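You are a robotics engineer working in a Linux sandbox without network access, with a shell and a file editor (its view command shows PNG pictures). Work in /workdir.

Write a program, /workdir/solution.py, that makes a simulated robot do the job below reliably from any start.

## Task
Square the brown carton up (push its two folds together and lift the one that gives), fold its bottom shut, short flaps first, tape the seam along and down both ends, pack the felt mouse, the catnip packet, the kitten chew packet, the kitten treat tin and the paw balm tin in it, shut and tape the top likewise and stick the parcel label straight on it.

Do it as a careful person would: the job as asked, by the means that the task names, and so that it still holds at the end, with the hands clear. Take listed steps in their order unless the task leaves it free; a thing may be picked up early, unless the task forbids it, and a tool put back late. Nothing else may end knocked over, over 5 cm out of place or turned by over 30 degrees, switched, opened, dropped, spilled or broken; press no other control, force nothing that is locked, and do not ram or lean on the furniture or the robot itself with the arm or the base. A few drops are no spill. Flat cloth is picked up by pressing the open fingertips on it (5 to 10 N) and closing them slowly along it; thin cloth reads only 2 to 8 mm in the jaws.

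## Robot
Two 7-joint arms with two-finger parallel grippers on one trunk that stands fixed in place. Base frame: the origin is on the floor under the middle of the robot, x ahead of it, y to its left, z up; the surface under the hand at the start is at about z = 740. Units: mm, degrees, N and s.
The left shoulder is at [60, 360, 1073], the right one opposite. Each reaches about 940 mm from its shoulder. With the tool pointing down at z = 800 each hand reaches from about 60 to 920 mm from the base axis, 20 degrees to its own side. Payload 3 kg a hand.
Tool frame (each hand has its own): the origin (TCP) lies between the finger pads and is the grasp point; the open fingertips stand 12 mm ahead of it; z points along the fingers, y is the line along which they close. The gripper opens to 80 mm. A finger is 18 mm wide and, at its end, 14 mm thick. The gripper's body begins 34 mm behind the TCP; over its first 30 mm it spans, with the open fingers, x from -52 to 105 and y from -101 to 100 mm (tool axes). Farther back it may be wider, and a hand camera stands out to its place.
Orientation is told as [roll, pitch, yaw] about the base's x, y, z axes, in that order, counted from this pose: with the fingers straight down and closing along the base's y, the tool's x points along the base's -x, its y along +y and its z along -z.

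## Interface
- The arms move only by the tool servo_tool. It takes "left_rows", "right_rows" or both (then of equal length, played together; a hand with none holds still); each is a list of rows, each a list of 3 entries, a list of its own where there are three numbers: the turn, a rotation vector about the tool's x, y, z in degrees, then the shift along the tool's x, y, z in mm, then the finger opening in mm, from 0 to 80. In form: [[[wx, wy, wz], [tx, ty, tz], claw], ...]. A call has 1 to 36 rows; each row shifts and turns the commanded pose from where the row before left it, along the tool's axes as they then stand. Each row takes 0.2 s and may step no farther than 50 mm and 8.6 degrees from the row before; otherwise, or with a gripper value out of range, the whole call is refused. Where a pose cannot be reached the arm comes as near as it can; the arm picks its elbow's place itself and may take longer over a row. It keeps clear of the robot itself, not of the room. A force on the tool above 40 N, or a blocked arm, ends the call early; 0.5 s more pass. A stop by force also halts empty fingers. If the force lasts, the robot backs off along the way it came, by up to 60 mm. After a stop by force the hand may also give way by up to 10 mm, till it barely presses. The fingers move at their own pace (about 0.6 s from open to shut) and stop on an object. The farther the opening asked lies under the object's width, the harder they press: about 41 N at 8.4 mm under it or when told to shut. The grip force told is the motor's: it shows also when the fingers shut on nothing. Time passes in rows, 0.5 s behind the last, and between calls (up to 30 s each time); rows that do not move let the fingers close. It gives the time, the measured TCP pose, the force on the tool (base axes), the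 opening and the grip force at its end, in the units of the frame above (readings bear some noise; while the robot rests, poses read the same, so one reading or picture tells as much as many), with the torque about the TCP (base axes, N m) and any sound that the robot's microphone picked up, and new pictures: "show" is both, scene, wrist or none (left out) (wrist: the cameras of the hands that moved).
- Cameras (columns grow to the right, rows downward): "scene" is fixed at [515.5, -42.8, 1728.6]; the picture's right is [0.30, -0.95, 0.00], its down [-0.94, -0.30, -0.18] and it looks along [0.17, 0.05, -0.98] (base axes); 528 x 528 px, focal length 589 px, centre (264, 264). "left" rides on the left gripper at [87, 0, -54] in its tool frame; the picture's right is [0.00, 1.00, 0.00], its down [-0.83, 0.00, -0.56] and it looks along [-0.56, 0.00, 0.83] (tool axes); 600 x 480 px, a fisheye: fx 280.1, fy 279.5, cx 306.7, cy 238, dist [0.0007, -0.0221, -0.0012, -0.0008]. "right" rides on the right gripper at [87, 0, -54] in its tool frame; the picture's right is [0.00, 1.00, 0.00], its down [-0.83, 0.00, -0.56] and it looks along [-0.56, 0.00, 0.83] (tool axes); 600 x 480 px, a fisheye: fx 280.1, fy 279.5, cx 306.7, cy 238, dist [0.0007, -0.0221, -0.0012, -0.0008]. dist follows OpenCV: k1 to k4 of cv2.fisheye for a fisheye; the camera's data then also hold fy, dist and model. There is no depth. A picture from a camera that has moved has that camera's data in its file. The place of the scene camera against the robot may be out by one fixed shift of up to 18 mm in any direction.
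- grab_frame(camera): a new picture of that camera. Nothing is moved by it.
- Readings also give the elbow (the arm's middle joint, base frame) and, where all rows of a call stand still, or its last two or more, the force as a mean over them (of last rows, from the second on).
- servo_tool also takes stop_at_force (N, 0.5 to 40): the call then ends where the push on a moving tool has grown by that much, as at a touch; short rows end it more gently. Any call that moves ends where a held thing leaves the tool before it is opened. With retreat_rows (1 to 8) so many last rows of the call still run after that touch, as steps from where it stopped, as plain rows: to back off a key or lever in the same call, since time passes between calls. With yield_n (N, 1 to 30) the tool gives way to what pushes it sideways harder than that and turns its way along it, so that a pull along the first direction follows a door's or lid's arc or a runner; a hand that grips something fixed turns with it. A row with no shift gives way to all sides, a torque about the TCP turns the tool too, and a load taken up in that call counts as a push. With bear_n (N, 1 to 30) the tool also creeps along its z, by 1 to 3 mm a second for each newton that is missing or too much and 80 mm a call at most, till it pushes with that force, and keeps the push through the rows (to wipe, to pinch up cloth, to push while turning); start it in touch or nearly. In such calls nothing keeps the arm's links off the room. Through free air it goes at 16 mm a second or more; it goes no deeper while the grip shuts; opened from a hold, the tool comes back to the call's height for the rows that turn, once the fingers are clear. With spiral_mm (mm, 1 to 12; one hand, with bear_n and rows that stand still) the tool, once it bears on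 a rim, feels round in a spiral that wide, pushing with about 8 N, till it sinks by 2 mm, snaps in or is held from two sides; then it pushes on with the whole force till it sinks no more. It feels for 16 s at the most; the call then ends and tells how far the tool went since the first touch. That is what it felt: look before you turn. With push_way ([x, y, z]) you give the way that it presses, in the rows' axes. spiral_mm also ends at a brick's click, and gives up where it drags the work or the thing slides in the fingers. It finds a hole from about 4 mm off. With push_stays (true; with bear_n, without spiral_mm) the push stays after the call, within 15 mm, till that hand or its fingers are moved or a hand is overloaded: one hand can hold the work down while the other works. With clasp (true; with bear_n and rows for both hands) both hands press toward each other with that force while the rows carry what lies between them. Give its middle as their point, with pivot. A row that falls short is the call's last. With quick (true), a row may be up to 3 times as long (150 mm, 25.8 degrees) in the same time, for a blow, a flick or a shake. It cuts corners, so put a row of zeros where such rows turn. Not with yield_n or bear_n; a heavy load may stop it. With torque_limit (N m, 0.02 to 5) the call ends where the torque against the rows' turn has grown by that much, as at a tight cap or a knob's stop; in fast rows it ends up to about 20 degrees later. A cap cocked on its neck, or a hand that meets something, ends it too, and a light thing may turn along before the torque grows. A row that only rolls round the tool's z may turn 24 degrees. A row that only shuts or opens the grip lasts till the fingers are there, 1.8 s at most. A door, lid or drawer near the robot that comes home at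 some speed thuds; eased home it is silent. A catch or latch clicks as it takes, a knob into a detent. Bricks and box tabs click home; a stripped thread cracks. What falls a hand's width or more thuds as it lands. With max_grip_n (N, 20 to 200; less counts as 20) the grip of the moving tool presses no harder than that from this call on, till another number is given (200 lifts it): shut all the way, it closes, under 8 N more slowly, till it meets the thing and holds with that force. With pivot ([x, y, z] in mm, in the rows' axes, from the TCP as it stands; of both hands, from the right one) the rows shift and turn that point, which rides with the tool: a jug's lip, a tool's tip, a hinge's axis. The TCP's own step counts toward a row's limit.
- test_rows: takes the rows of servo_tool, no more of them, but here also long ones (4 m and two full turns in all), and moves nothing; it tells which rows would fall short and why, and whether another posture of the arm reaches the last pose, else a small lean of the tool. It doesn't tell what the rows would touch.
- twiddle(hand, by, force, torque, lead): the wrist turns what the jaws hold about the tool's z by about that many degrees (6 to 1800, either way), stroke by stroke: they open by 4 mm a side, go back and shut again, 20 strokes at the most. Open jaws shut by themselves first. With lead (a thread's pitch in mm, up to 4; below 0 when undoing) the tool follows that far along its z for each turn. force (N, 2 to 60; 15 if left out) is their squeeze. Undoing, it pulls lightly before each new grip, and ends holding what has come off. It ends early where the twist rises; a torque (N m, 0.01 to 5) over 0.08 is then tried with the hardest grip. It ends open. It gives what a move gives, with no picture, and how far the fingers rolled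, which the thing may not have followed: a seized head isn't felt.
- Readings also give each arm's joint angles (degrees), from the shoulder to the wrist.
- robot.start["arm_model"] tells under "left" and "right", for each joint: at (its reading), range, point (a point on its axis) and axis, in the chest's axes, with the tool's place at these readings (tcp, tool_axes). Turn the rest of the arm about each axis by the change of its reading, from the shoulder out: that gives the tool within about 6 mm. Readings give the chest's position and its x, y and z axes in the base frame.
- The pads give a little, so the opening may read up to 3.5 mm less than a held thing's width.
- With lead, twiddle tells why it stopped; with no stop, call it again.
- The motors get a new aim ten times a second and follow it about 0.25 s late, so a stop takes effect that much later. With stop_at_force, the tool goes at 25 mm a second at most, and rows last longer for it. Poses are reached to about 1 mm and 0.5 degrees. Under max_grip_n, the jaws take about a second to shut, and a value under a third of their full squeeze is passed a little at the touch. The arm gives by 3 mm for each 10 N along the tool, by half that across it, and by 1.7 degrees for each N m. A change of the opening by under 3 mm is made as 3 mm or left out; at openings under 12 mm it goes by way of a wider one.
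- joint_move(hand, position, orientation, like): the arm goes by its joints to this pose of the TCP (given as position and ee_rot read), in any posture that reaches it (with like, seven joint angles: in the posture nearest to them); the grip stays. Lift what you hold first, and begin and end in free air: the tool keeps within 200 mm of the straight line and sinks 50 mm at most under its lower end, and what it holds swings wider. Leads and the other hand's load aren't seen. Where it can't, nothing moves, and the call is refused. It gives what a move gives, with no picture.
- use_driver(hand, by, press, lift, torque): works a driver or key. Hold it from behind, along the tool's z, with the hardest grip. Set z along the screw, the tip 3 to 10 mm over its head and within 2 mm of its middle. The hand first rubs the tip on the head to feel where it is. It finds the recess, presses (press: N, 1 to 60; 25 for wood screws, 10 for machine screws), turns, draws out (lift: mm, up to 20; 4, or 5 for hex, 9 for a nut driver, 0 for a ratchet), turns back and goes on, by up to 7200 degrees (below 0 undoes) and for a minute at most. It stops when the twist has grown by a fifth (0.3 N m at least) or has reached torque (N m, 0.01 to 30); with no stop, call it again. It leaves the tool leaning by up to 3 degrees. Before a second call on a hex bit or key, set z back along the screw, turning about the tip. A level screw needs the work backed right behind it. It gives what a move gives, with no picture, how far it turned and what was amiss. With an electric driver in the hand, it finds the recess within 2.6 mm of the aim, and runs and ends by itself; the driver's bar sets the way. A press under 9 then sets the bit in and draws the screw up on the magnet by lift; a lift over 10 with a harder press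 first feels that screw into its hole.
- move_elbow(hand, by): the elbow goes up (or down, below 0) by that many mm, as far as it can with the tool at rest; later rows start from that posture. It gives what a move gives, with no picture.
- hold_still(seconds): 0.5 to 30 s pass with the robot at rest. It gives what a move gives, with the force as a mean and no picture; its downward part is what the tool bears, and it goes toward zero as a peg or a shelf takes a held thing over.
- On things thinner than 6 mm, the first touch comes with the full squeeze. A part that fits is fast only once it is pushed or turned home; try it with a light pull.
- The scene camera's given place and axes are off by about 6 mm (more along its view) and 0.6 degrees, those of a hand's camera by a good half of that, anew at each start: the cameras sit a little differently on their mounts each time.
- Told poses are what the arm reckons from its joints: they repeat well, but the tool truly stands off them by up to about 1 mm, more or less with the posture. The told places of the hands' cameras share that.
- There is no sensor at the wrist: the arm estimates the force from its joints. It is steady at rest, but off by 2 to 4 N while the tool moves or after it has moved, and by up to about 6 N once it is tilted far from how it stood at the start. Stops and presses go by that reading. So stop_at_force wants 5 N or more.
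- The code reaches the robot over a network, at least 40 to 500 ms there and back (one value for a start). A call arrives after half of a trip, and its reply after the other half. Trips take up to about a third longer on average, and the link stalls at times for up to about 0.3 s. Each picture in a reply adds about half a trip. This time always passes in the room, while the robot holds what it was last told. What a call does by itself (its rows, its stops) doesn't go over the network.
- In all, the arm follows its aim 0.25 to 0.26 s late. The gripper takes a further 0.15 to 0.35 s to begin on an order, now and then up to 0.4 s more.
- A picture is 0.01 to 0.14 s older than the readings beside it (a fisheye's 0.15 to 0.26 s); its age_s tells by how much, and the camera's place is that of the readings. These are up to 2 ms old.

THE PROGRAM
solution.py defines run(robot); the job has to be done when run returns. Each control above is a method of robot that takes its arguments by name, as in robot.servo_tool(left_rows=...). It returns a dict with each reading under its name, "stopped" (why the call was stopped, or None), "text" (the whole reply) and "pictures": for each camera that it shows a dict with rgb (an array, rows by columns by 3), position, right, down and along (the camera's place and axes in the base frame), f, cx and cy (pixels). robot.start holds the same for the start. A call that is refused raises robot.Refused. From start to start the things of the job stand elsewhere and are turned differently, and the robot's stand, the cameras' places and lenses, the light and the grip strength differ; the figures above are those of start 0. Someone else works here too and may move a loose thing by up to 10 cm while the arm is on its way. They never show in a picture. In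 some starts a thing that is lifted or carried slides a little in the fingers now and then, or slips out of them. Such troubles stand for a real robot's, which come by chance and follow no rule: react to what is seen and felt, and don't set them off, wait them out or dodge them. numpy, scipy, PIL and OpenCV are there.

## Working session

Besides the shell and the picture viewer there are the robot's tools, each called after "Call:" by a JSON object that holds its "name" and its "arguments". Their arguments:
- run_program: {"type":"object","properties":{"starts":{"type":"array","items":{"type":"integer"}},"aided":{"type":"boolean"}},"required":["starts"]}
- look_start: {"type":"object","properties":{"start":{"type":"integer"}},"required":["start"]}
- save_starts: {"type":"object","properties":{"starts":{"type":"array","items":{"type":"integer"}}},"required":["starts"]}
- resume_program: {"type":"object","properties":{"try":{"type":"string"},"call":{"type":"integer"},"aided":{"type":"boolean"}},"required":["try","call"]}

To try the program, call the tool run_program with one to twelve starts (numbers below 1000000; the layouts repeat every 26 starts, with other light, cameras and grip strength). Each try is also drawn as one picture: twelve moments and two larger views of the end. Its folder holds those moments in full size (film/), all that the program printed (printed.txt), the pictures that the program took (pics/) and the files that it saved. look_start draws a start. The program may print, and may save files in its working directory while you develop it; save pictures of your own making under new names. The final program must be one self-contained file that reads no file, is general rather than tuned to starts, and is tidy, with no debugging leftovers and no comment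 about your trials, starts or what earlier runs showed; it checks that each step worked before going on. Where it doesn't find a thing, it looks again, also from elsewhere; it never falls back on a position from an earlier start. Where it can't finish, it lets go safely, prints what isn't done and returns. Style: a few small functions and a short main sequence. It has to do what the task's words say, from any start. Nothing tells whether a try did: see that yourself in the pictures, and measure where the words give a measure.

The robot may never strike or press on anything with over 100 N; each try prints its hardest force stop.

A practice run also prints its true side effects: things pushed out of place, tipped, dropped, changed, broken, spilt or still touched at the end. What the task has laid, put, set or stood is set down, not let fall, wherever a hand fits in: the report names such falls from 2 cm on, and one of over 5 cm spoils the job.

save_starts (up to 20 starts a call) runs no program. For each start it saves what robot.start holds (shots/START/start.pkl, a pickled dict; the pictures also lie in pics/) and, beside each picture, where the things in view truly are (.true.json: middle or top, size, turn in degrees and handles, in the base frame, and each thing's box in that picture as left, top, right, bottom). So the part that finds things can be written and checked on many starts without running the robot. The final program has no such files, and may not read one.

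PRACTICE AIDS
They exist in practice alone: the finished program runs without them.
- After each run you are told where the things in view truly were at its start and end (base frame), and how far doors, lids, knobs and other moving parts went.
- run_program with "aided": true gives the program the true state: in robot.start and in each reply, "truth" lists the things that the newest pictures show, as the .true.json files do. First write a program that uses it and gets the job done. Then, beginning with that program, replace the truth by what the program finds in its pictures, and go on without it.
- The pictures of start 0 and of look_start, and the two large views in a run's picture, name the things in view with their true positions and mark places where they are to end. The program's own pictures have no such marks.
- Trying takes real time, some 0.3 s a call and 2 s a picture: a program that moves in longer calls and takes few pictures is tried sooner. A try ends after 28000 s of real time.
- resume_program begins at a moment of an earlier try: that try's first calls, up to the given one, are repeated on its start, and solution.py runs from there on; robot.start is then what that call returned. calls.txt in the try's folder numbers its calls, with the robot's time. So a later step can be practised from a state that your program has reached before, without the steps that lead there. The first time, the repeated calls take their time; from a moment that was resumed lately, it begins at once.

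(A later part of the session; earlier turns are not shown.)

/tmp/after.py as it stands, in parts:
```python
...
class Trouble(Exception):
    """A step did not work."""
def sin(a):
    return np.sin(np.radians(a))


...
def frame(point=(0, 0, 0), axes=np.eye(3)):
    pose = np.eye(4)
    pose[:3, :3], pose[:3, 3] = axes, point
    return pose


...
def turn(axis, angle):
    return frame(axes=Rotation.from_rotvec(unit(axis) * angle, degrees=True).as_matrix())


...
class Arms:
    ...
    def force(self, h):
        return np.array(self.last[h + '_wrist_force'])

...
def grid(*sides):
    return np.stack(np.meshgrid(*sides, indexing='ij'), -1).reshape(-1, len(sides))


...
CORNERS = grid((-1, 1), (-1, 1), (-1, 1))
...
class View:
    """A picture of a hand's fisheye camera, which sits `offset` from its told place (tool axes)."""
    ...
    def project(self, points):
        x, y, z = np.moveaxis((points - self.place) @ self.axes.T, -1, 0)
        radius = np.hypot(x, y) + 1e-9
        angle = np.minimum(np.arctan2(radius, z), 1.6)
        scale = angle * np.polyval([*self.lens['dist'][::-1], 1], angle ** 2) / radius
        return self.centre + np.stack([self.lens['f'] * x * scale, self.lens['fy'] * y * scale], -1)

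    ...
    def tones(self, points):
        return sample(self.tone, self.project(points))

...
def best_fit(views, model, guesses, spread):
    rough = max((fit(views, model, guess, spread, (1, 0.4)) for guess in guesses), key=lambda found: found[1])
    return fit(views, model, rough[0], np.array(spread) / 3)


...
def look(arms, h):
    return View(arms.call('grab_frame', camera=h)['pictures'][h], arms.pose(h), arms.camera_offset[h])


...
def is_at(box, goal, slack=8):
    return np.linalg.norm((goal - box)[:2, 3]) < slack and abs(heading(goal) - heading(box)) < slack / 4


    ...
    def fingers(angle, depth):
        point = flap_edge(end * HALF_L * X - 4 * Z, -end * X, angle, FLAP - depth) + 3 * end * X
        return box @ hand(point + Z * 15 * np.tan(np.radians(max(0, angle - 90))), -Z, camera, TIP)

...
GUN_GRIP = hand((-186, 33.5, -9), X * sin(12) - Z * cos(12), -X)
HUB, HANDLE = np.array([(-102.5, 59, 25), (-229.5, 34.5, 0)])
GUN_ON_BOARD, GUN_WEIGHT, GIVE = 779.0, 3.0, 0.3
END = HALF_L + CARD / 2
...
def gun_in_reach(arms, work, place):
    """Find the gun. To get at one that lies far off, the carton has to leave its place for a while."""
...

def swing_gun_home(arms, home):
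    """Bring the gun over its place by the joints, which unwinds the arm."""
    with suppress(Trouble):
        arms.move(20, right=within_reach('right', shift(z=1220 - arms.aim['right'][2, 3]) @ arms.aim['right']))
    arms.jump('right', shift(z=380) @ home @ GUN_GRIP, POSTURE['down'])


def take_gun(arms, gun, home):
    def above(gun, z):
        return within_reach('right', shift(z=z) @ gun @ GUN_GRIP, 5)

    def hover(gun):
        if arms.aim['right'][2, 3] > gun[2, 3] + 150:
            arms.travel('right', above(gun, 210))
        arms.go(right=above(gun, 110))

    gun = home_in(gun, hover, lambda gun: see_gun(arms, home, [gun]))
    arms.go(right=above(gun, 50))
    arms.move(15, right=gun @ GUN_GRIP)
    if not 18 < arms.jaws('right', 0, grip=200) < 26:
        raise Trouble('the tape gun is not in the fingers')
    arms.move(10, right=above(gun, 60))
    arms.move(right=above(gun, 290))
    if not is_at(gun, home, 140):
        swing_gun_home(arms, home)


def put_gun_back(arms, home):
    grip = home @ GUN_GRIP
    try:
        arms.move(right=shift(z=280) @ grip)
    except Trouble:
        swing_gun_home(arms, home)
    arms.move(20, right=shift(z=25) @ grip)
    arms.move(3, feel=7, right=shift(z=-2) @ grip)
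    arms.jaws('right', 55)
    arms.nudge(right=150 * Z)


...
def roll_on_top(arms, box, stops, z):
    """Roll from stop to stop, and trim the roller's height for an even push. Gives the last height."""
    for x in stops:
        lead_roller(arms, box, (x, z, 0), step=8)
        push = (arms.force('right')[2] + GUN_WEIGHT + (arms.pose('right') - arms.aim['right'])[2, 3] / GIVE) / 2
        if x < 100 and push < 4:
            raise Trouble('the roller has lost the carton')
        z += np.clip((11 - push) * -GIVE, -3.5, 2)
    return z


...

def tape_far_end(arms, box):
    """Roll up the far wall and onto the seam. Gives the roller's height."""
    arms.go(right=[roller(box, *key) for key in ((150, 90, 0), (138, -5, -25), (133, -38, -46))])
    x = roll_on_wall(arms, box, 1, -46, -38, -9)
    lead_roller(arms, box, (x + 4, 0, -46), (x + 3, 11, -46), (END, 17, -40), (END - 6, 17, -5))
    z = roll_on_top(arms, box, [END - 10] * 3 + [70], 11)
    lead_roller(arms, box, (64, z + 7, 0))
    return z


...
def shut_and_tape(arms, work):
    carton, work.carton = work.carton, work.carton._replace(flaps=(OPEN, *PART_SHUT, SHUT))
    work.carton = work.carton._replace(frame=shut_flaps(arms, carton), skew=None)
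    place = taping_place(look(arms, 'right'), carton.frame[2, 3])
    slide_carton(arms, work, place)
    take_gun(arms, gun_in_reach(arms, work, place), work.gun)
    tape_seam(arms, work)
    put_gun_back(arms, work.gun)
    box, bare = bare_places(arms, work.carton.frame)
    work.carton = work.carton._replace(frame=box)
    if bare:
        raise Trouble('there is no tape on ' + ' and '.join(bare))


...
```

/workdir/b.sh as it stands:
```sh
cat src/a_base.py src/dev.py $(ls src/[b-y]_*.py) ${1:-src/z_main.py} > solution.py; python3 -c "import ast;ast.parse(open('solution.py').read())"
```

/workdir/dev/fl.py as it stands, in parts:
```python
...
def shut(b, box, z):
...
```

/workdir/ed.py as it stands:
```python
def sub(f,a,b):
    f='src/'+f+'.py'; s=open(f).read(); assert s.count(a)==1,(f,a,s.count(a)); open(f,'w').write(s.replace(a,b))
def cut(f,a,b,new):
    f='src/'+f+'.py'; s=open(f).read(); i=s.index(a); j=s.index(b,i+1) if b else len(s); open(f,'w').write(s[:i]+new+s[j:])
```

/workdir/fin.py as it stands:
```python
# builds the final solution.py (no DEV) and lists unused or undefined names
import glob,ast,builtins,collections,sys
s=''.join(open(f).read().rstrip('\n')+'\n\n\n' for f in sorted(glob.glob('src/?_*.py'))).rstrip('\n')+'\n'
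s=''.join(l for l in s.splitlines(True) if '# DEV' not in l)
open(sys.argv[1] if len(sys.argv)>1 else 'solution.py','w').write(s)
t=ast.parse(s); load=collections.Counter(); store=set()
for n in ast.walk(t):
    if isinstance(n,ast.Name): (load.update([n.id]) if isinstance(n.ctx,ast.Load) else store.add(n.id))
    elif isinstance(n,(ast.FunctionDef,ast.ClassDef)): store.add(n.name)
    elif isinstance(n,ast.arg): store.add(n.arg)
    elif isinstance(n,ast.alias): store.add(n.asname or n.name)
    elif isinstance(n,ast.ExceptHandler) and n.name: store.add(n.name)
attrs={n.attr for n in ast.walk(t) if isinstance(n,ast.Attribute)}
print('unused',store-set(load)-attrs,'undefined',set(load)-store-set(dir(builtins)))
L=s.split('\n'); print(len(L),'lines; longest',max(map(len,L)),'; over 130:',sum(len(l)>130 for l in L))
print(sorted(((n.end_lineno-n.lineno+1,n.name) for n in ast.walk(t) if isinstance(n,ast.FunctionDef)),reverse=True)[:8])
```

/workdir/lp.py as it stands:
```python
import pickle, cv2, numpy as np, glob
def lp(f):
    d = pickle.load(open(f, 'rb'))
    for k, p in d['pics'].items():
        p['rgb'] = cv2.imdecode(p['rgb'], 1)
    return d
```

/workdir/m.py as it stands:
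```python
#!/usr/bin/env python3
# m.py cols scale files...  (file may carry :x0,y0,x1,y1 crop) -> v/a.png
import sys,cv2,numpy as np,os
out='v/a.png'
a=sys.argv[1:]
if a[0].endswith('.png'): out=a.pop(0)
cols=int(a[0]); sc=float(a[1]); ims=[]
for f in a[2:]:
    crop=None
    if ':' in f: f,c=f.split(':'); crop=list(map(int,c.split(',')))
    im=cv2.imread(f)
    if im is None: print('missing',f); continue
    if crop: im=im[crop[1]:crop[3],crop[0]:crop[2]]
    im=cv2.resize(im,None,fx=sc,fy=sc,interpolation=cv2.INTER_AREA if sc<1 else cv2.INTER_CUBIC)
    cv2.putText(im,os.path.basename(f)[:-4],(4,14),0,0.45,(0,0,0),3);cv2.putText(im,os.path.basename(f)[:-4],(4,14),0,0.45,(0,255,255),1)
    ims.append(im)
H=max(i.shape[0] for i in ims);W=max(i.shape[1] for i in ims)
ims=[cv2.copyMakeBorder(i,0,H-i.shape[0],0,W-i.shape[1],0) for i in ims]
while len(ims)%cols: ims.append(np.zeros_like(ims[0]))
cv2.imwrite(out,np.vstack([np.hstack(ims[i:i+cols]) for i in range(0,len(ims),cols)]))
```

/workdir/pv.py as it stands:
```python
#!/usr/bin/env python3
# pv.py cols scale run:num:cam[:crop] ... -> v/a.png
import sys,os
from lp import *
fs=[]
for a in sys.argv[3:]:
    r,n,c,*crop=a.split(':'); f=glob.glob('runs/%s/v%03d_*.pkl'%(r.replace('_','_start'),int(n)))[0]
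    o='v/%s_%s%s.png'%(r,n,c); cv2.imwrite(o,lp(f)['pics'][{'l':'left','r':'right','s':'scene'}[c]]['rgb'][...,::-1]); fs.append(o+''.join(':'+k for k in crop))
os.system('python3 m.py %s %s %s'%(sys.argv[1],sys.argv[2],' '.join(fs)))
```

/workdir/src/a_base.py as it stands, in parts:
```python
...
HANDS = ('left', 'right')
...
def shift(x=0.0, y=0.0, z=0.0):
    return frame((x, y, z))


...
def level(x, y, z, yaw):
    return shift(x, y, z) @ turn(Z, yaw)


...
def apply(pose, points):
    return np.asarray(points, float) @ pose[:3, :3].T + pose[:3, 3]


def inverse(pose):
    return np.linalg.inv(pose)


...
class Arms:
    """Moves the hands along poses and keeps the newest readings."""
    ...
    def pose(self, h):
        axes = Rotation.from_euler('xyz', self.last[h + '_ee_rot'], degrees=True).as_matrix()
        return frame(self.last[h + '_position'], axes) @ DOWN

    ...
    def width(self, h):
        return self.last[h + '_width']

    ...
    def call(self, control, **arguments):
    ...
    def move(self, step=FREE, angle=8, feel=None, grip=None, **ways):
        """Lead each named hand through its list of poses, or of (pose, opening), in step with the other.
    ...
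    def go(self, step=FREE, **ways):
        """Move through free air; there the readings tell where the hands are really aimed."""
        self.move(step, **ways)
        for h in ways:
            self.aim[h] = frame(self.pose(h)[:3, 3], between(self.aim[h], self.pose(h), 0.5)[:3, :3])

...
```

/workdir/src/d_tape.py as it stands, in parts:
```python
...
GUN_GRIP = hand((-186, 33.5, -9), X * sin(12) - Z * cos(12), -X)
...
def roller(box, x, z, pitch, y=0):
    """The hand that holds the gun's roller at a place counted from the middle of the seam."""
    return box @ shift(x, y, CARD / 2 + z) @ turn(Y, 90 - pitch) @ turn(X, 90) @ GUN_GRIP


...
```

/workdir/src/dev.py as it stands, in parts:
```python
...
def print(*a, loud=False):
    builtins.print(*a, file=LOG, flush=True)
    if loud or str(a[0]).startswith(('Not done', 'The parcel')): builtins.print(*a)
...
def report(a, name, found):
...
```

```bash
cd /workdir && python3 pv.py 3 1 119_1007:1:s 119_1007:1:l 119_1007:1:r; grep -h "roller\|shifted\|expected\|tape gun\|goal\|SEE.* carton \[" runs/118_start1007/log.txt | sed -n '8,40p' | cut -c1-190
```

```text
SEE 9 #60 t=126 carton [ 582.3 -113.3  -21.8    2.3   56.    -1.2   -1.4  -30.5] q0.21 err [-1.1 -0.5  0.2  0.2] bb-29 fb-1 lb55 rb0 rt0 
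SEE 10 #66 t=142 carton [ 582.4 -116.1  -22.2    2.3   55.5   55.5   -3.4  -30.3] q0.25 err [-0.  -0.4 -0.2  0.2] bb-29 bt0 fb-1 lb55 rb55 
SEE 11 #73 t=158 carton [ 580.9 -119.5  -22.3    2.7   88.2   82.7   40.7  -29.5] q0.23 err [-0.7 -0.7 -0.3  0.5] bb-29 fb34 ft2 lb88 rb82 
SEE 12 #75 t=162 carton [ 582.5 -118.   -21.6    2.3   89.4   89.2   87.2  -29.5] q0.25 err [-0.5 -1.4  0.4  0.5] bb-29 fb90 ft1 lb89 rb89 rt0 
SEE 13 #82 t=175 carton [ 581.8 -120.   -19.3    2.4   92.8   90.6   89.6   89.7] q0.24 err [0.8 0.3 0.7 0.7] bb90 fb90 lb89 lt0 rb89 
   goal (np.float64(581.0), np.float64(-115.0), np.float64(-19.999999999999996))
SEE 14 #86 t=180 tape gun [ 867.5 -517.    -5.3] q0.30 err  
SEE 15 #89 t=184 tape gun [ 871.1 -514.6   -4.9] q0.30 err [1.5 0.9] 
  roller [131.6 -38.  -46. ] [-0.5 -0.4  0.7] F [ 1.2 -0.4 -4.3] [-0.34, -0.37, -0.18] w 22.1  [-14  59  20  62  71  71 110]
  roller [131.6 -38.  -46. ] [-0.5 -0.4  0.6] F [ 1.4 -0.6 -4.4] [-0.32, -0.37, -0.16] w 22.1  [-14  59  20  62  71  71 110]
  roller [129.1 -37.5 -46. ] [0.2 0.1 1. ] F [ 1.1  0.4 -3.8] [-0.43, -0.43, -0.22] w 22.1  [-14  59  20  63  71  71 110]
  roller [126.6 -37.  -46. ] [-0.3 -0.5  0.4] F [ 1.6 -0.1 -4. ] [-0.3, -0.55, -0.11] w 22.1  [-14  58  20  64  71  71 109]
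  roller [124.1 -36.5 -46. ] [-0.6 -0.4  0.9] F [ 2.1 -0.2 -5.8] [-0.27, -0.49, -0.01] w 22.1  [-14  57  20  66  72  70 109]
  roller [121.6 -36.  -46. ] [ 1.9 -0.5  0.2] F [ 4.6 -1.3 -4.3] [-0.39, -0.66, -0.02] w 22.1  [-14  57  21  66  72  70 108]
  roller [120.2 -35.5 -46. ] [ 3.3 -0.3 -0.7] F [ 6.3 -2.1 -4.7] [-0.35, -0.73, -0.04] w 22.1  rip [-14  56  21  67  72  70 108]
  roller [120.2 -28.5 -46. ] [ 3.  -0.6 -1.7] F [ 6.3 -2.2 -6.6] [-0.42, -0.94, -0.02] w 22.1  [-14  56  21  67  72  70 108]
  roller [119.9 -21.5 -46. ] [ 3.3 -0.9 -1.4] F [ 6.8 -2.5 -5.9] [-0.37, -0.91, -0.13] w 22.1  [-14  55  21  67  72  70 108]
  roller [119.8 -14.5 -46. ] [ 3.4 -0.7 -1.4] F [ 7.6 -2.1 -4.2] [-0.53, -0.81, 0.09] w 22.1  rip [-14  54  21  67  72  70 109]
  roller [119.8  -9.  -46. ] [ 3.2 -1.1 -1.2] F [ 4.4 -0.6 -5.5] [-0.47, -0.73, -0.17] w 22.1  [-14  54  21  67  72  70 109]
  roller [107.6  17.   -5. ] [0.6 0.9 0.9] F [ 2.5 -0.4 -4.3] [-0.18, -0.2, 0.08] w 22.1  [-20  20  27 105  85  58  65]
  roller [103.6  11.    0. ] [ 1.4 -1.7  1. ] F [ 2.1 -0.1 -5.3] [-0.05, -0.16, 0.09] w 22.1  [-20  17  28 109  87  58  58]
  roller [103.6   7.7   0. ] [ 1.3 -1.3  3.1] F [2.7 0.4 0.8] [-0.15, -0.06, 0.07] w 22.1  rip [-20  17  28 109  87  58  58]
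  roller [103.6   6.4   0. ] [ 1.1 -1.5  4.4] F [3.  0.1 4.6] [-0.15, 0.0, 0.07] w 22.1  [-20  17  28 109  88  58  58]
  roller [70.   6.2  0. ] [ 0.9 -1.1  4.3] F [ 3.6 -0.8  3.8] [-0.09, 0.11, 0.11] w 22.1  rip [-20  12  29 116  91  58  56]
  roller [64.  12.9  0. ] [ 0.6 -1.5  1. ] F [ 1.6  0.2 -4.9] [-0.24, -0.19, -0.15] w 22.1  [-20  11  29 117  92  58  56]
   expected (np.float64(628.0), np.float64(-136.12832698859728), np.float64(-19.252713985991274))
peek shifted [ 627.9 -137.3  -20.     1.6] (array([-190.7,  392.7,   -9.3]), np.float64(20.0), 0) l F[-1.  -0.3  9.6] w49.6 r F[ 1.5 -0.3 -4.7] w22.1
SEE 16 #115 t=225 shifted None q0.00 err  
  roller [56.   5.9  0. ] [ 1.7 -0.8  4.9] F [ 1.7 -1.6  3.9] [-0.21, -0.13, -0.06] w 22.1  rip [-20  18  27 109  88  58  58]
  roller [32.  6.  0.] [ 1.3 -0.6  4.8] F [ 2.8 -0.1  3.9] [-0.16, 0.1, 0.08] w 22.1  [-20  14  28 113  90  58  56]
  roller [-10.    5.9   0. ] [ 0.7 -0.7  4.8] F [3.3 0.3 3. ] [-0.32, -0.06, 0.07] w 22.1  rip [-20   7  29 121  95  58  54]
  roller [-60.    5.7   0. ] [ 1.6 -1.3  4.8] F [2.1 0.4 4. ] [-0.24, -0.03, 0.14] w 22.1  rip [-19  -1  30 130 100  60  52]
  roller [-107.6    5.7    0. ] [ 1.7 -1.1  4.9] F [ 3.2 -0.3  3.1] [-0.25, 0.06, 0.08] w 22.1  rip, rip [-17  -8  30 137 104  60  51]
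```

View /workdir/v/a.png

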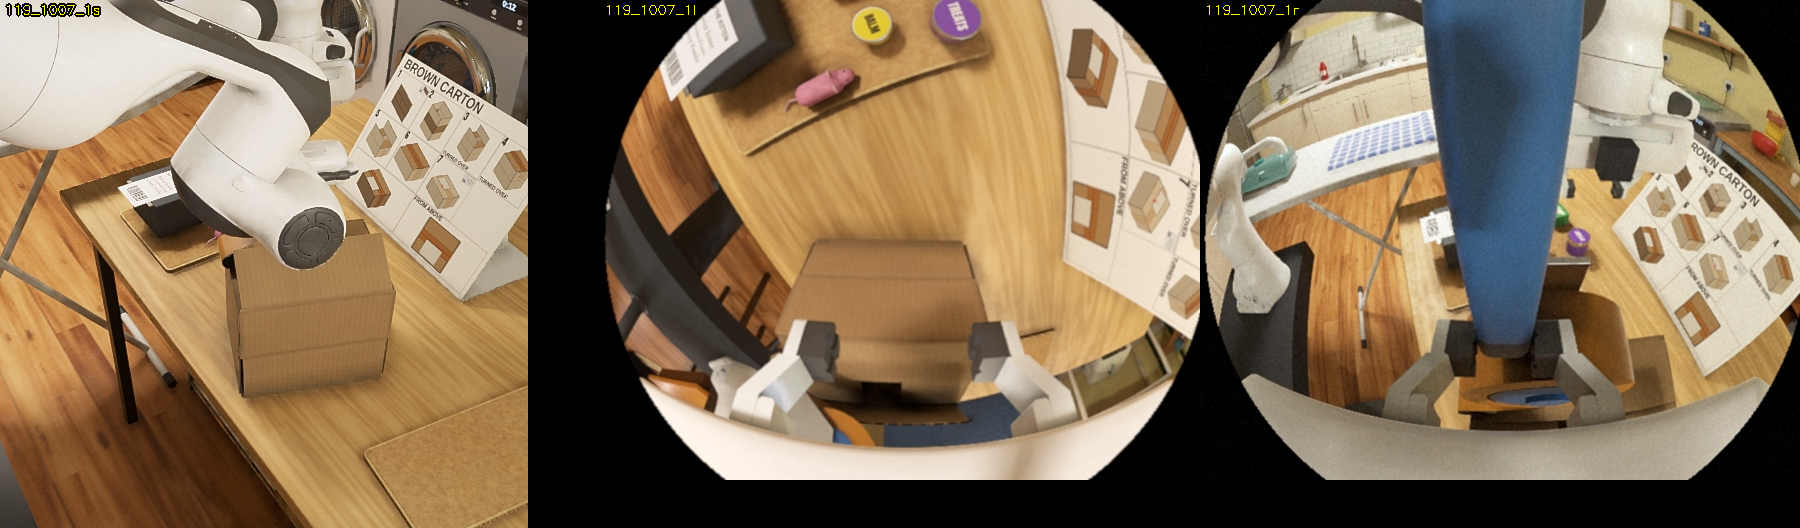

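```bash
cd /workdir && cat > t_peek.py <<'EOF'
def run(robot):
    a = Arms(robot)
    for c in ('scene',) + HANDS: a.call('grab_frame', camera=c)
    T = SEEN['truth']
    print({k: v for k, v in T['blue tape gun'].items() if k not in ('name', 'box')}, 'gun in hand', apply(GUN_GRIP @ inverse(a.pose('right')), T['blue tape gun']['centre']), a.width('right'), a.last['right_moment'], loud=True)
    report(a, 'peek', None)
EOF
sh b.sh t_peek.py
```

```text
(no output)
```

Call:
{"name": "resume_program", "arguments": {"try": "117_start1007", "call": 101, "aided": true}}

```text
start 1007: the program ran to its end; ended at 216 s after 3 calls; force stops 0; side effects: gift back bottom is still touched; gift front bottom is still touched; gift gun is still touched; picture: runs/120_start1007/film.png
truly, at the start (base frame, mm): brown carton middle [632.0, -19.0, 742.0], turned -83.0 degrees; felt mouse middle [661.0, 173.0, 762.0], turned 0.0 degrees; brown carton inside top [593.0, -23.0, 828.0], turned -83.0 degrees; catnip packet middle [836.0, 313.0, 766.0], turned -88.0 degrees; kitten chew packet middle [752.0, 315.0, 767.0], turned -93.0 degrees; kitten treat tin middle [836.0, 193.0, 771.0], turned -90.0 degrees; paw balm tin middle [756.0, 215.0, 764.0], turned -90.0 degrees; parcel label middle [583.0, 297.0, 825.0], turned -90.0 degrees; label feeder middle [609.0, 297.0, 787.0], turned -90.0 degrees; goods board middle [700.0, 255.0, 745.0], turned -90.0 degrees; brown carton back bottom flap middle [564.0, -198.0, 752.0], turned to 0.0 degrees (shut 90.0, open 0.0); brown carton back wall middle [653.0, -187.0, 752.0], turned to 178.0 degrees (shut 90.0, open 0.0); brown carton right bottom flap middle [571.0, -222.0, 745.0], turned to -0.0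 degrees (shut 90.0, open 0.0); brown carton front bottom flap middle [544.0, -29.0, 742.0], turned to 0.0 degrees (shut 90.0, open 0.0); brown carton right wall middle [656.0, -212.0, 745.0], turned to 2.0 degrees (shut 90.0, open 0.0); brown carton left bottom flap middle [545.0, -4.0, 749.0], turned to 0.0 degrees (shut 90.0, open 0.0)
truly, at the end (base frame, mm): brown carton middle [547.0, -196.0, 871.0], turned -21.0 degrees; felt mouse middle [661.0, 173.0, 762.0], turned 0.0 degrees; brown carton inside top [578.0, -115.0, 911.0], turned -21.0 degrees; catnip packet middle [836.0, 313.0, 766.0], turned -88.0 degrees; kitten chew packet middle [752.0, 315.0, 767.0], turned -93.0 degrees; kitten treat tin middle [836.0, 193.0, 771.0], turned -90.0 degrees; paw balm tin middle [756.0, 215.0, 764.0], turned -90.0 degrees; parcel label middle [583.0, 297.0, 825.0], turned -90.0 degrees; brown carton left bottom flap middle [517.0, -92.0, 913.0], turned to 89.7 degrees (shut 90.0, open 0.0); brown carton left wall middle [477.0, -75.0, 871.0], turned to 87.7 degrees (shut 90.0, open 0.0); blue tape gun middle [730.0, -453.0, 1038.0], turned -5.0 degrees; brown carton front bottom flap middle [562.0, -155.0, 917.0], turned to 90.0 degrees (shut 90.0, open 0.0); brown carton back bottom flap middle [600.0, -76.0, 917.0], turned to 90.0 degrees (shut 90.0, open 0.0); brown carton back wall middle [615.0, -36.0, 871.0], turned to 92.3 degrees (shut 90.0, open 0.0); brown carton left top flap middle [477.0, -76.0, 786.0], turned to 0.0 degrees (shut 90.0, open 0.0); brown carton right bottom flap middle [646.0, -139.0, 913.0], turned to 89.7 degrees (shut 90.0, open 0.0)
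truly, parts that move: brown carton back bottom flap turns from 90 (shut) to 0 (open) degrees: 0 at the start, -35.1 to 90.3 on the way, 90 at the end; brown carton back wall turns from 90 (shut) to 0 (open) degrees: 178 at the start, 45 to 178 on the way, 92.3 at the end; brown carton right bottom flap turns from 90 (shut) to 0 (open) degrees: -0 at the start, -0 to 91.3 on the way, 89.7 at the end; brown carton front bottom flap turns from 90 (shut) to 0 (open) degrees: 0 at the start, -1.5 to 90.3 on the way, 90 at the end; brown carton right wall turns from 90 (shut) to 0 (open) degrees: 2 at the start, 2 to 135 on the way, 87.7 at the end; brown carton left bottom flap turns from 90 (shut) to 0 (open) degrees: 0 at the start, 0 to 91.9 on the way, 89.7 at the end; brown carton left wall turns from 90 (shut) to 0 (open) degrees: 2 at the start, 2 to 135 on the way, 87.7 at the end; brown carton right top flap turns from 90 (shut) to 0 (open) degrees: -0 at the start, -0 to -0 on the way, 0 at the end
{'centre': [730.0, -453.0, 1038.0], 'size': [307.0, 125.0, 58.0], 'yaw': -5.0, 'tilt': 2, 'foot_top_z': [1004.0, 1072.0], 'handles': [[636.0, -462.0, 1041.0]]} gun in hand [-145.2   50.4  -30.6] 21.8 [-0.26, 0.36, -0.31]
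```

Call:
{"name": "resume_program", "arguments": {"try": "117_start1007", "call": 102, "aided": true}}

```text
start 1007: the program ran to its end; ended at 221 s after 3 calls; force stops 0; side effects: gift back bottom is still touched; gift front bottom is still touched; gift gun is still touched; picture: runs/121_start1007/film.png
truly, at the start (base frame, mm): brown carton middle [632.0, -19.0, 742.0], turned -83.0 degrees; felt mouse middle [661.0, 173.0, 762.0], turned 0.0 degrees; brown carton inside top [593.0, -23.0, 828.0], turned -83.0 degrees; catnip packet middle [836.0, 313.0, 766.0], turned -88.0 degrees; kitten chew packet middle [752.0, 315.0, 767.0], turned -93.0 degrees; kitten treat tin middle [836.0, 193.0, 771.0], turned -90.0 degrees; paw balm tin middle [756.0, 215.0, 764.0], turned -90.0 degrees; parcel label middle [583.0, 297.0, 825.0], turned -90.0 degrees; label feeder middle [609.0, 297.0, 787.0], turned -90.0 degrees; goods board middle [700.0, 255.0, 745.0], turned -90.0 degrees; brown carton back bottom flap middle [564.0, -198.0, 752.0], turned to 0.0 degrees (shut 90.0, open 0.0); brown carton back wall middle [653.0, -187.0, 752.0], turned to 178.0 degrees (shut 90.0, open 0.0); brown carton right bottom flap middle [571.0, -222.0, 745.0], turned to -0.0 degrees (shut 90.0, open 0.0); brown carton front bottom flap middle [544.0, -29.0, 742.0], turned to 0.0 degrees (shut 90.0, open 0.0); brown carton right wall middle [656.0, -212.0, 745.0], turned to 2.0 degrees (shut 90.0, open 0.0); brown carton left bottom flap middle [545.0, -4.0, 749.0], turned to 0.0 degrees (shut 90.0, open 0.0)
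truly, at the end (base frame, mm): brown carton middle [547.0, -196.0, 871.0], turned -21.0 degrees; felt mouse middle [661.0, 173.0, 762.0], turned 0.0 degrees; brown carton inside top [578.0, -115.0, 911.0], turned -21.0 degrees; catnip packet middle [836.0, 313.0, 766.0], turned -88.0 degrees; kitten chew packet middle [752.0, 315.0, 767.0], turned -93.0 degrees; kitten treat tin middle [836.0, 193.0, 771.0], turned -90.0 degrees; paw balm tin middle [756.0, 215.0, 764.0], turned -90.0 degrees; parcel label middle [583.0, 297.0, 825.0], turned -90.0 degrees; brown carton left bottom flap middle [517.0, -92.0, 913.0], turned to 89.7 degrees (shut 90.0, open 0.0); brown carton left wall middle [477.0, -75.0, 871.0], turned to 87.7 degrees (shut 90.0, open 0.0); blue tape gun middle [848.0, -186.0, 943.0], turned 158.0 degrees; brown carton front bottom flap middle [562.0, -155.0, 917.0], turned to 90.0 degrees (shut 90.0, open 0.0); brown carton back bottom flap middle [600.0, -76.0, 917.0], turned to 90.0 degrees (shut 90.0, open 0.0); brown carton back wall middle [615.0, -36.0, 871.0], turned to 92.3 degrees (shut 90.0, open 0.0); brown carton left top flap middle [477.0, -76.0, 786.0], turned to 0.0 degrees (shut 90.0, open 0.0); brown carton right bottom flap middle [646.0, -139.0, 913.0], turned to 89.7 degrees (shut 90.0, open 0.0)
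truly, parts that move: brown carton back bottom flap turns from 90 (shut) to 0 (open) degrees: 0 at the start, 0 to 90 on the way, 90 at the end; brown carton back wall turns from 90 (shut) to 0 (open) degrees: 178 at the start, 92.3 to 178 on the way, 92.3 at the end; brown carton right bottom flap turns from 90 (shut) to 0 (open) degrees: -0 at the start, -0 to 89.7 on the way, 89.7 at the end; brown carton front bottom flap turns from 90 (shut) to 0 (open) degrees: 0 at the start, 0 to 90 on the way, 90 at the end; brown carton right wall turns from 90 (shut) to 0 (open) degrees: 2 at the start, 2 to 2 on the way, 2 at the end; brown carton left bottom flap turns from 90 (shut) to 0 (open) degrees: 0 at the start, 0 to 89.7 on the way, 89.7 at the end; brown carton left wall turns from 90 (shut) to 0 (open) degrees: 87.7 at the start, 87.7 to 87.7 on the way, 87.7 at the end; brown carton left top flap turns from 90 (shut) to 0 (open) degrees: 0 at the start, 0 to 0 on the way, 0 at the end
{'centre': [847.0, -185.0, 944.0], 'size': [307.0, 125.0, 58.0], 'yaw': 158.0, 'tilt': 91, 'foot_top_z': [791.0, 1096.0], 'handles': [[898.0, -206.0, 1021.0]]} gun in hand [-144.3   51.1  -29.3] 21.8 [-0.63, -0.52, -0.12]
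```

```bash
cd /workdir; cat > t_seat.py <<'EOF'
def run(robot):
    a = Arms(robot); a.claw['right'] = 0; a.claw['left'] = 50
    def pic(tag):
        a.call('grab_frame', camera='right'); a.call('grab_frame', camera='scene'); T = SEEN['truth']
        g = T.get('blue tape gun'); M = GUN_GRIP @ inverse(a.pose('right'))
        print(tag, g and (apply(M, g['centre']), apply(M, g['handles'])), a.width('right'), loud=True)
        report(a, tag, None)
    g = a.aim['right']; box = level(581, -116, 916.5, -21)
    pic('gripped')
    a.move(10, right=shift(z=60) @ g); pic('l60')
    a.move(right=shift(z=290) @ g); pic('l290')
    a.go(right=roller(box, 150, 90, 0)); pic('up')
    a.go(right=[roller(box, 138, -5, -25), roller(box, 133, -38, -46)]); pic('wall')
EOF
sh b.sh t_seat.py
```

```text
(no output)
```

Call:
{"name": "resume_program", "arguments": {"try": "117_start1007", "call": 99, "aided": true}}

```text
start 1007: the program ran to its end; ended at 223 s after 14 calls; force stops 0; side effects: gift back bottom is still touched; gift front bottom is still touched; gift gun is still touched; picture: runs/122_start1007/film.png
truly, at the start (base frame, mm): brown carton middle [632.0, -19.0, 742.0], turned -83.0 degrees; felt mouse middle [661.0, 173.0, 762.0], turned 0.0 degrees; brown carton inside top [593.0, -23.0, 828.0], turned -83.0 degrees; catnip packet middle [836.0, 313.0, 766.0], turned -88.0 degrees; kitten chew packet middle [752.0, 315.0, 767.0], turned -93.0 degrees; kitten treat tin middle [836.0, 193.0, 771.0], turned -90.0 degrees; paw balm tin middle [756.0, 215.0, 764.0], turned -90.0 degrees; parcel label middle [583.0, 297.0, 825.0], turned -90.0 degrees; label feeder middle [609.0, 297.0, 787.0], turned -90.0 degrees; goods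 board middle [700.0, 255.0, 745.0], turned -90.0 degrees; brown carton back bottom flap middle [564.0, -198.0, 752.0], turned to 0.0 degrees (shut 90.0, open 0.0); brown carton back wall middle [653.0, -187.0, 752.0], turned to 178.0 degrees (shut 90.0, open 0.0); brown carton right bottom flap middle [571.0, -222.0, 745.0], turned to -0.0 degrees (shut 90.0, open 0.0); brown carton front bottom flap middle [544.0, -29.0, 742.0], turned to 0.0 degrees (shut 90.0, open 0.0); brown carton right wall middle [656.0, -212.0, 745.0], turned to 2.0 degrees (shut 90.0, open 0.0); brown carton left bottom flap middle [545.0, -4.0, 749.0], turned to 0.0 degrees (shut 90.0, open 0.0)
truly, at the end (base frame, mm): brown carton middle [547.0, -196.0, 872.0], turned -21.0 degrees; felt mouse middle [661.0, 173.0, 762.0], turned 0.0 degrees; catnip packet middle [836.0, 313.0, 766.0], turned -88.0 degrees; kitten chew packet middle [752.0, 315.0, 767.0], turned -93.0 degrees; kitten treat tin middle [836.0, 193.0, 771.0], turned -90.0 degrees; paw balm tin middle [756.0, 215.0, 764.0], turned -90.0 degrees; parcel label middle [583.0, 297.0, 825.0], turned -90.0 degrees; brown carton left bottom flap middle [516.0, -92.0, 913.0], turned to 89.7 degrees (shut 90.0, open 0.0); brown carton left wall middle [477.0, -75.0, 871.0], turned to 87.7 degrees (shut 90.0, open 0.0); blue tape gun middle [847.0, -181.0, 945.0], turned 153.0 degrees; brown carton front bottom flap middle [562.0, -155.0, 917.0], turned to 90.0 degrees (shut 90.0, open 0.0); brown carton back bottom flap middle [600.0, -76.0, 917.0], turned to 90.0 degrees (shut 90.0, open 0.0); brown carton back wall middle [615.0, -36.0, 871.0], turned to 92.3 degrees (shut 90.0, open 0.0); brown carton left top flap middle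 [477.0, -76.0, 786.0], turned to 0.0 degrees (shut 90.0, open 0.0); brown carton back top flap middle [613.0, -42.0, 782.0], turned to 8.5 degrees (shut 90.0, open 0.0); brown carton front top flap middle [546.0, -197.0, 783.0], turned to -2.0 degrees (shut 90.0, open 0.0)
truly, parts that move: brown carton back bottom flap turns from 90 (shut) to 0 (open) degrees: 0 at the start, -35.1 to 90.3 on the way, 90 at the end; brown carton back wall turns from 90 (shut) to 0 (open) degrees: 178 at the start, 45 to 178 on the way, 92.3 at the end; brown carton right bottom flap turns from 90 (shut) to 0 (open) degrees: -0 at the start, -0 to 91.3 on the way, 89.7 at the end; brown carton front bottom flap turns from 90 (shut) to 0 (open) degrees: 0 at the start, -1.5 to 90.3 on the way, 90 at the end; brown carton right wall turns from 90 (shut) to 0 (open) degrees: 2 at the start, 2 to 135 on the way, 87.7 at the end; brown carton left bottom flap turns from 90 (shut) to 0 (open) degrees: 0 at the start, 0 to 91.9 on the way, 89.7 at the end; brown carton left wall turns from 90 (shut) to 0 (open) degrees: 2 at the start, 2 to 135 on the way, 87.7 at the end; brown carton right top flap turns from 90 (shut) to 0 (open) degrees: -0 at the start, -0 to -0 on the way, 0 at the end
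gripped (array([-142.7,   50.5,    0.3]), array([[-235.6,   33.4,    0.1]])) 22.1
l60 (array([-145.7,   50.1,  -32.8]), array([[-238.6,   32.9,  -28.7]])) 21.8
l290 (array([-146.1,   49.9,  -34.1]), array([[-239. ,   32.9,  -27.8]])) 21.8
up (array([-146.7,   50.4,  -34.4]), array([[-239.8,   33.3,  -27.2]])) 21.8
wall (array([-145.8,   51.4,  -33.3]), array([[-239.1,   34.7,  -27.2]])) 21.8
```

```bash
cd /workdir && python3 pv.py 3 0.8 122_1007:1:r 122_1007:2:r 122_1007:3:r 122_1007:4:r 122_1007:5:r 121_1007:1:r
```

```text
(no output)
```

View /workdir/v/a.png

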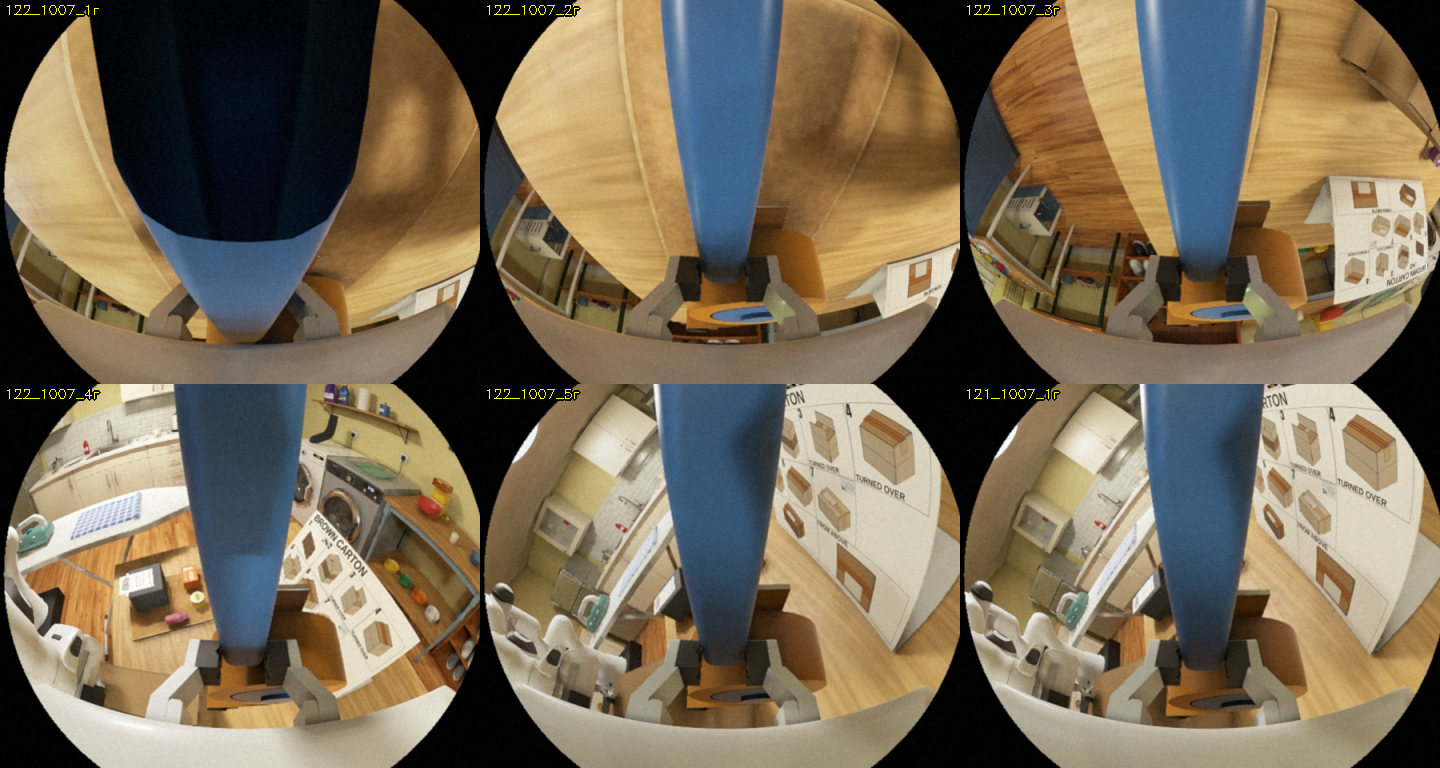

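```bash
cd /workdir && cat lp.py; sed -n 1,25p ev.py; cat > k50.py <<'EOF'
import sys; from lp import *
exec(open('/tmp/after.py').read())
np.set_printoptions(precision=1,suppress=True,linewidth=220)
for f in sys.argv[1:]:
    d=lp(f); v=View(d['pics']['right'],d['poses']['right'],d['offset']['right']); G=d['poses']['right']@inverse(GUN_GRIP)
    P=apply(G,HANDLE+grid((64,),(0,),range(-30,25,2))); t=v.tones(P)
    print(f[5:],v.project(P)[[0,-1],1],(t@(-1,0,1)))
    P=apply(G,HANDLE+grid(range(-56,-40,3),(0,),(-13,))); t=v.tones(P); print('    tail',v.project(P)[:,1],np.exp(t[[0,-1]]).round()-10)
EOF
python3 k50.py runs/122*/v*.pkl | tr -d '\n' | sed 's/122_/\n/g'
```

```text
import pickle, cv2, numpy as np, glob
def lp(f):
    d = pickle.load(open(f, 'rb'))
    for k, p in d['pics'].items():
        p['rgb'] = cv2.imdecode(p['rgb'], 1)
    return d
import sys
QUALITY=[0]; FITS=[]
for f in ('a_base','b_eyes'): exec(open('src/%s.py'%f).read())
from lp import *
import vis, time
np.set_printoptions(precision=1, suppress=True, linewidth=200)
def draw(view, model, numbers, crop=None, sc=1, col=(0,255,0), im=None):
    if im is None: im=cv2.resize(view.lens['rgb'],None,fx=sc,fy=sc,interpolation=cv2.INTER_CUBIC)
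    edges,blocks=model(*numbers)
    for a,b in edges:
        P=a+np.linspace(0,1,int(np.linalg.norm(b-a)/(4/sc))+2)[:,None]*(b-a)
        for p in view.project(P)[view.sees(P,blocks)]:
            x,y=((p+.5)*sc-.5).round().astype(int); im[y:y+1+(sc<1.5),x:x+1+(sc<1.5)]=col
    if crop: im=im[int(crop[1]*sc):int(crop[3]*sc),int(crop[0]*sc):int(crop[2]*sc)]
    return im
CARD, FLAP, HALF_L, HALF_W, DEEP = 3.6, 86.5, 111.8, 86.8, 91.0
def calib(V):
    r=[fit([v],lambda *n:(apply(v.tool,pads(*n)[0]),()),(0,0,0),(5,5,5)) for v in V]
    return max(r,key=lambda a:a[1])[0]
def tbox(T):
    """true x, y, yaw, skew, rim, flaps of a standing carton"""
    c=T['brown carton']; yaw=(c['yaw']+90)%180-90; F=level(*c['centre'],yaw)
    W={k.split()[2]:apply(inverse(F),e['centre']) for k,e in T.items() if k.endswith('wall')}
    if 'back' in W: sk=np.degrees(np.arcsin(W['back'][0]/170)); 
    elif W: w=next(iter(W.values())); sk=np.degrees(np.arcsin((w[0]-np.sign(w[0])*111.8)/85))

start1007/v001_gripped.pkl [326.7 445.7] [ 0.6  0.6  0.6  0.6  0.6  0.6  0.6  0.6  0.6  0.5  0.5  0.5  0.5  0.4  0.4  0.4  0.3  0.2  0.1 -0.  -0.2 -0.4 -0.5 -0.8  0.  -0.  -0.2 -0.2]    tail [-8.2 11.9 32.6 53.4 73.9 93.9] [[ 1.  2.  7.] [ 1.  8. 21.]]
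start1007/v002_l60.pkl [326.5 445.2] [ 0.3  0.1 -0.  -0.2 -0.3 -0.2  0.  -1.  -1.2 -1.2 -1.2 -1.2 -1.3 -1.1 -0.9  0.4  0.5  0.4 -1.  -1.3 -1.2 -1.2 -1.1 -0.4 -0.3 -0.3 -0.3 -0.3]    tail [-6.3 13.9 34.5 55.2 75.6 95.5] [[ 61.  96. 134.] [ 67. 107. 151.]]
start1007/v003_l290.pkl [326.8 445.6] [ 0.3  0.3  0.  -0.2 -0.2 -0.2 -0.5 -1.3 -1.3 -1.2 -1.2 -1.2 -1.2 -1.1  0.   0.4  0.3 -0.8 -1.3 -1.  -1.  -0.9 -1.  -1.1 -0.3 -0.3 -0.2 -0.2]    tail [-6.6 13.7 34.3 55.1 75.6 95.6] [[ 61.  99. 137.] [ 60. 102. 141.]]
start1007/v004_up.pkl [327.  445.9] [ 0.3  0.  -0.1 -0.2 -0.3 -0.3 -0.6 -1.1 -1.1 -1.2 -1.2 -1.1 -1.1 -0.9 -0.5 -0.4 -0.5 -1.1 -0.6 -0.6 -0.6 -0.6 -0.6 -0.6 -0.1 -0.1 -0.1 -0.1]    tail [-7.1 13.1 33.8 54.6 75.1 95.1] [[42. 61. 73.] [47. 62. 77.]]
start1007/v005_wall.pkl [327.2 445.9] [-0.1 -0.  -0.1 -0.2 -0.2 -0.2 -0.5 -1.  -1.1 -1.  -1.1 -1.1 -1.1 -1.1 -0.3 -0.2 -0.5 -1.1 -0.7 -0.7 -0.7 -0.7 -0.7 -0.7 -0.1 -0.1 -0.2 -0.2]    tail [-5.7 14.6 35.4 56.3 76.9 96.9] [[ 60.  86. 116.] [ 48.  78. 105.]]
```

```bash
cd /workdir && cat > e1.py <<'EOF'
from ed import *
sub('d_tape','def swing_gun_home','''def gun_seat(arms):
    """How far the held gun's roller hangs below its place, by the edges of the handle, whose tail covers the camera."""
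    def model(y, z, pitch):
        return apply(tail @ shift(0, y, z) @ turn(Y, pitch), edges), ()

    view, tail = look(arms, 'right'), arms.pose('right') @ inverse(GUN_GRIP) @ frame(TAIL)
    edges = grid(range(0, 60, 6), (-10, 10), (0,))[:, None] + (0 * X, 6 * X)
    (_, z, pitch), quality = best_fit([view], model, CORNERS * 2, (2, 2, 2))
    QUALITY[0] = quality; report(arms, 'seat', np.array([_, z, pitch, -z - TAIL[0] * sin(pitch), np.median(view.tone[8:24, 270:330, 0])]))  # DEV
    covered = np.median(view.tone[8:24, 270:330, 0]) < np.log(45)
    return -z - TAIL[0] * sin(pitch) if covered and quality > 0.15 else np.nan


def swing_gun_home''')
sub('d_tape','HUB, HANDLE = np.array([(-102.5, 59, 25), (-229.5, 34.5, 0)])','HUB, HANDLE, TAIL = np.array([(-102.5, 59, 25), (-229.5, 34.5, 0), (-282, 33.5, 11)])')
sub('d_tape','''def take_gun(arms, gun, home):
''','''def take_gun(arms, gun, home):
    """Lift the gun by its handle, and tell how it sat in the fingers as they shut."""
''')
sub('d_tape','''    arms.move(10, right=above(gun, 60))
''','''    seat = gun_seat(arms)
    arms.move(10, right=above(gun, 60))
''')
sub('d_tape','''    if not is_at(gun, home, 140):
        swing_gun_home(arms, home)
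''','''    if not is_at(gun, home, 140):
        swing_gun_home(arms, home)
    return seat
''')
sub('d_tape','''def tape_far_end(arms, box):
    """Roll up the far wall and onto the seam. Gives the roller's height."""
    arms.go(right=[roller(box, *key) for key in ((150, 90, 0), (138, -5, -25), (133, -38, -46))])
''','''def bring_gun(arms, work, place):
    """Bring the roller behind the carton. A gun that has slid in the fingers is put back and taken anew."""
    for _ in range(3):
        seat = take_gun(arms, gun_in_reach(arms, work, place), work.gun)
        way = [roller(work.carton.frame, *key) for key in ((150, 90, 0), (138, -5, -25), (133, -38, -46))]
        arms.go(right=way[0])
        if abs(gun_seat(arms) - seat) < SAG:
            arms.go(right=way[1:])
            if abs(gun_seat(arms) - seat) < SAG:
                return
            arms.go(20, right=way[1::-1])
        print('The tape gun has slid in the fingers.')
        put_gun_back(arms, work.gun)
    raise Trouble('the tape gun does not keep its seat in the fingers')


def tape_far_end(arms, box):
    """Roll up the far wall and onto the seam. Gives the roller's height."""
''')
sub('d_tape','    take_gun(arms, gun_in_reach(arms, work, place), work.gun)\n    tape_seam','    bring_gun(arms, work, place)\n    tape_seam')
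sub('d_tape','GUN_ON_BOARD, GUN_WEIGHT, GIVE = 779.0, 3.0, 0.3','GUN_ON_BOARD, GUN_WEIGHT, GIVE, SAG = 779.0, 3.0, 0.3, 11.0')
sub('d_tape','if x < 100 and push < 4','if 0 < x < 100 and push < 4')
sub('d_tape','''    arms.move(20, right=shift(z=25) @ grip)
    arms.move(3, feel=7,''','''    arms.move(20, right=shift(z=45) @ grip)
    arms.move(3, feel=7,''')
EOF
python3 e1.py && python3 fin.py /tmp/after.py && cat > k50.py <<'EOF'
import sys; from lp import *
exec(open('/tmp/after.py').read().replace("    covered = np","    print(np.array([_, z, pitch, quality*10, np.exp(np.median(view.tone[8:24, 270:330, 0]))]),end=' ')\n    covered = np"))
np.set_printoptions(precision=1,suppress=True,linewidth=220)
for f in sys.argv[1:]:
    d=lp(f); look=lambda a,h: View(d['pics']['right'],d['poses']['right'],d['offset']['right'])
    print(f[5:],round(gun_seat(SimpleNamespace(pose=lambda h:d['poses']['right'])),1))
EOF
python3 k50.py runs/122*/v*.pkl
cat > t_peek.py <<'EOF'
def run(robot):
    a = Arms(robot)
    print(robot.start['text'][:400], loud=True)
    for c in ('scene',) + HANDS: a.call('grab_frame', camera=c)
    print(*['%s%s %s F%s w%.1f q%s' % (h[0], a.pose(h)[:3, 3], a.last[h + '_ee_rot'], a.force(h), a.width(h), np.round(a.last[h + '_joint angles'])) for h in HANDS], loud=True)
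    report(a, 'peek', None)
EOF
sh b.sh t_peek.py; for s in 1001 1006; do awk '$1>185 && $1<275 {printf "%s:%s%s ", $1, substr($4,1,1), int($2)}' runs/117_start$s/calls.txt; echo; done
```

```text
unused {'__init__', '_'} undefined set()
1630 lines; longest 120 ; over 130: 0
[(26, 'pick'), (26, 'move'), (26, 'edge_profiles'), (23, 'shut_long_flaps'), (23, 'lay_on_end_wall'), (22, 'stick_label'), (22, 'spot_good'), (22, 'put_in')]
[ 0.2  1.8 -0.4  2.9 11.1] 122_start1007/v001_gripped.pkl -3.7
[-4.   6.4  1.6  2.2 75.8] 122_start1007/v002_l60.pkl nan
[ 5.3 -5.4  2.6  1.8 72.1] 122_start1007/v003_l290.pkl nan
[-4.4 -3.8  5.1  2.2 53. ] 122_start1007/v004_up.pkl nan
[-4.8 -2.9  3.4  1.3 67.6] 122_start1007/v005_wall.pkl nan
186:s401 187:s402 188:s403 189:s406 190:s408 191:s414 192:g414 193:s416 194:g417 195:s419 196:s421 197:s423 198:g423 199:s426 200:s427 201:s430 202:s432 203:s434 204:s434 205:s436 206:s437 207:j440 208:s442 209:s446 210:j448 211:s452 212:s456 213:g457 214:g457 215:s464 216:g464 217:g465 218:s468 219:g468 220:s471 221:g471 222:s473 223:s475 224:s476 225:s477 226:s479 227:j482 228:s483 229:j486 230:s489 231:s494 232:g494 233:g494 234:s500 235:g500 236:g501 237:s504 238:g504 239:s507 240:g507 241:s509 242:s512 243:s513 244:g513 245:s515 246:s517 247:s517 248:s518 249:s520 250:j523 251:s524 252:j528 253:s531 254:s535 255:g535 256:g536 257:s541 258:g542 259:g543 260:s546 261:g546 262:s548 263:g549 264:s551 265:s553 266:s554 267:g554 268:s557 269:s558 270:s559 271:s559 272:s561 273:j564 274:s565 
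186:s396 187:s397 188:s402 189:s403 190:s404 191:s407 192:s409 193:s415 194:g416 195:s418 196:g419 197:s421 198:s423 199:s424 200:g424 201:s427 202:s428 203:s431 204:s434 205:s435 206:s437 207:s439 208:s442 209:g442 210:s444 211:s452 212:s454 213:s455 214:s456 215:s459 216:s461 217:s464 218:s465 219:s468 220:s469 221:s471 222:g471 223:g472 224:s473 225:s476 226:g476 227:s479 228:g479 229:s482 230:s485 231:s486 232:g486 233:s489 234:s490 235:s493 236:s494 237:s495 238:s497 239:j500 240:s504 241:j507 242:s510 243:s515 244:g515 245:g515 246:s521 247:g521 248:g522 249:s525 250:g525 251:s527 252:g528 253:s530 254:s534 255:s535 256:g536 257:s539 258:s540 259:s542 260:s543 261:s545 262:j548 263:s552 264:j556 265:s559 266:s563 267:g563 268:g564 269:s570 270:g570 271:g571 272:s574 273:g574 274:s576 
```

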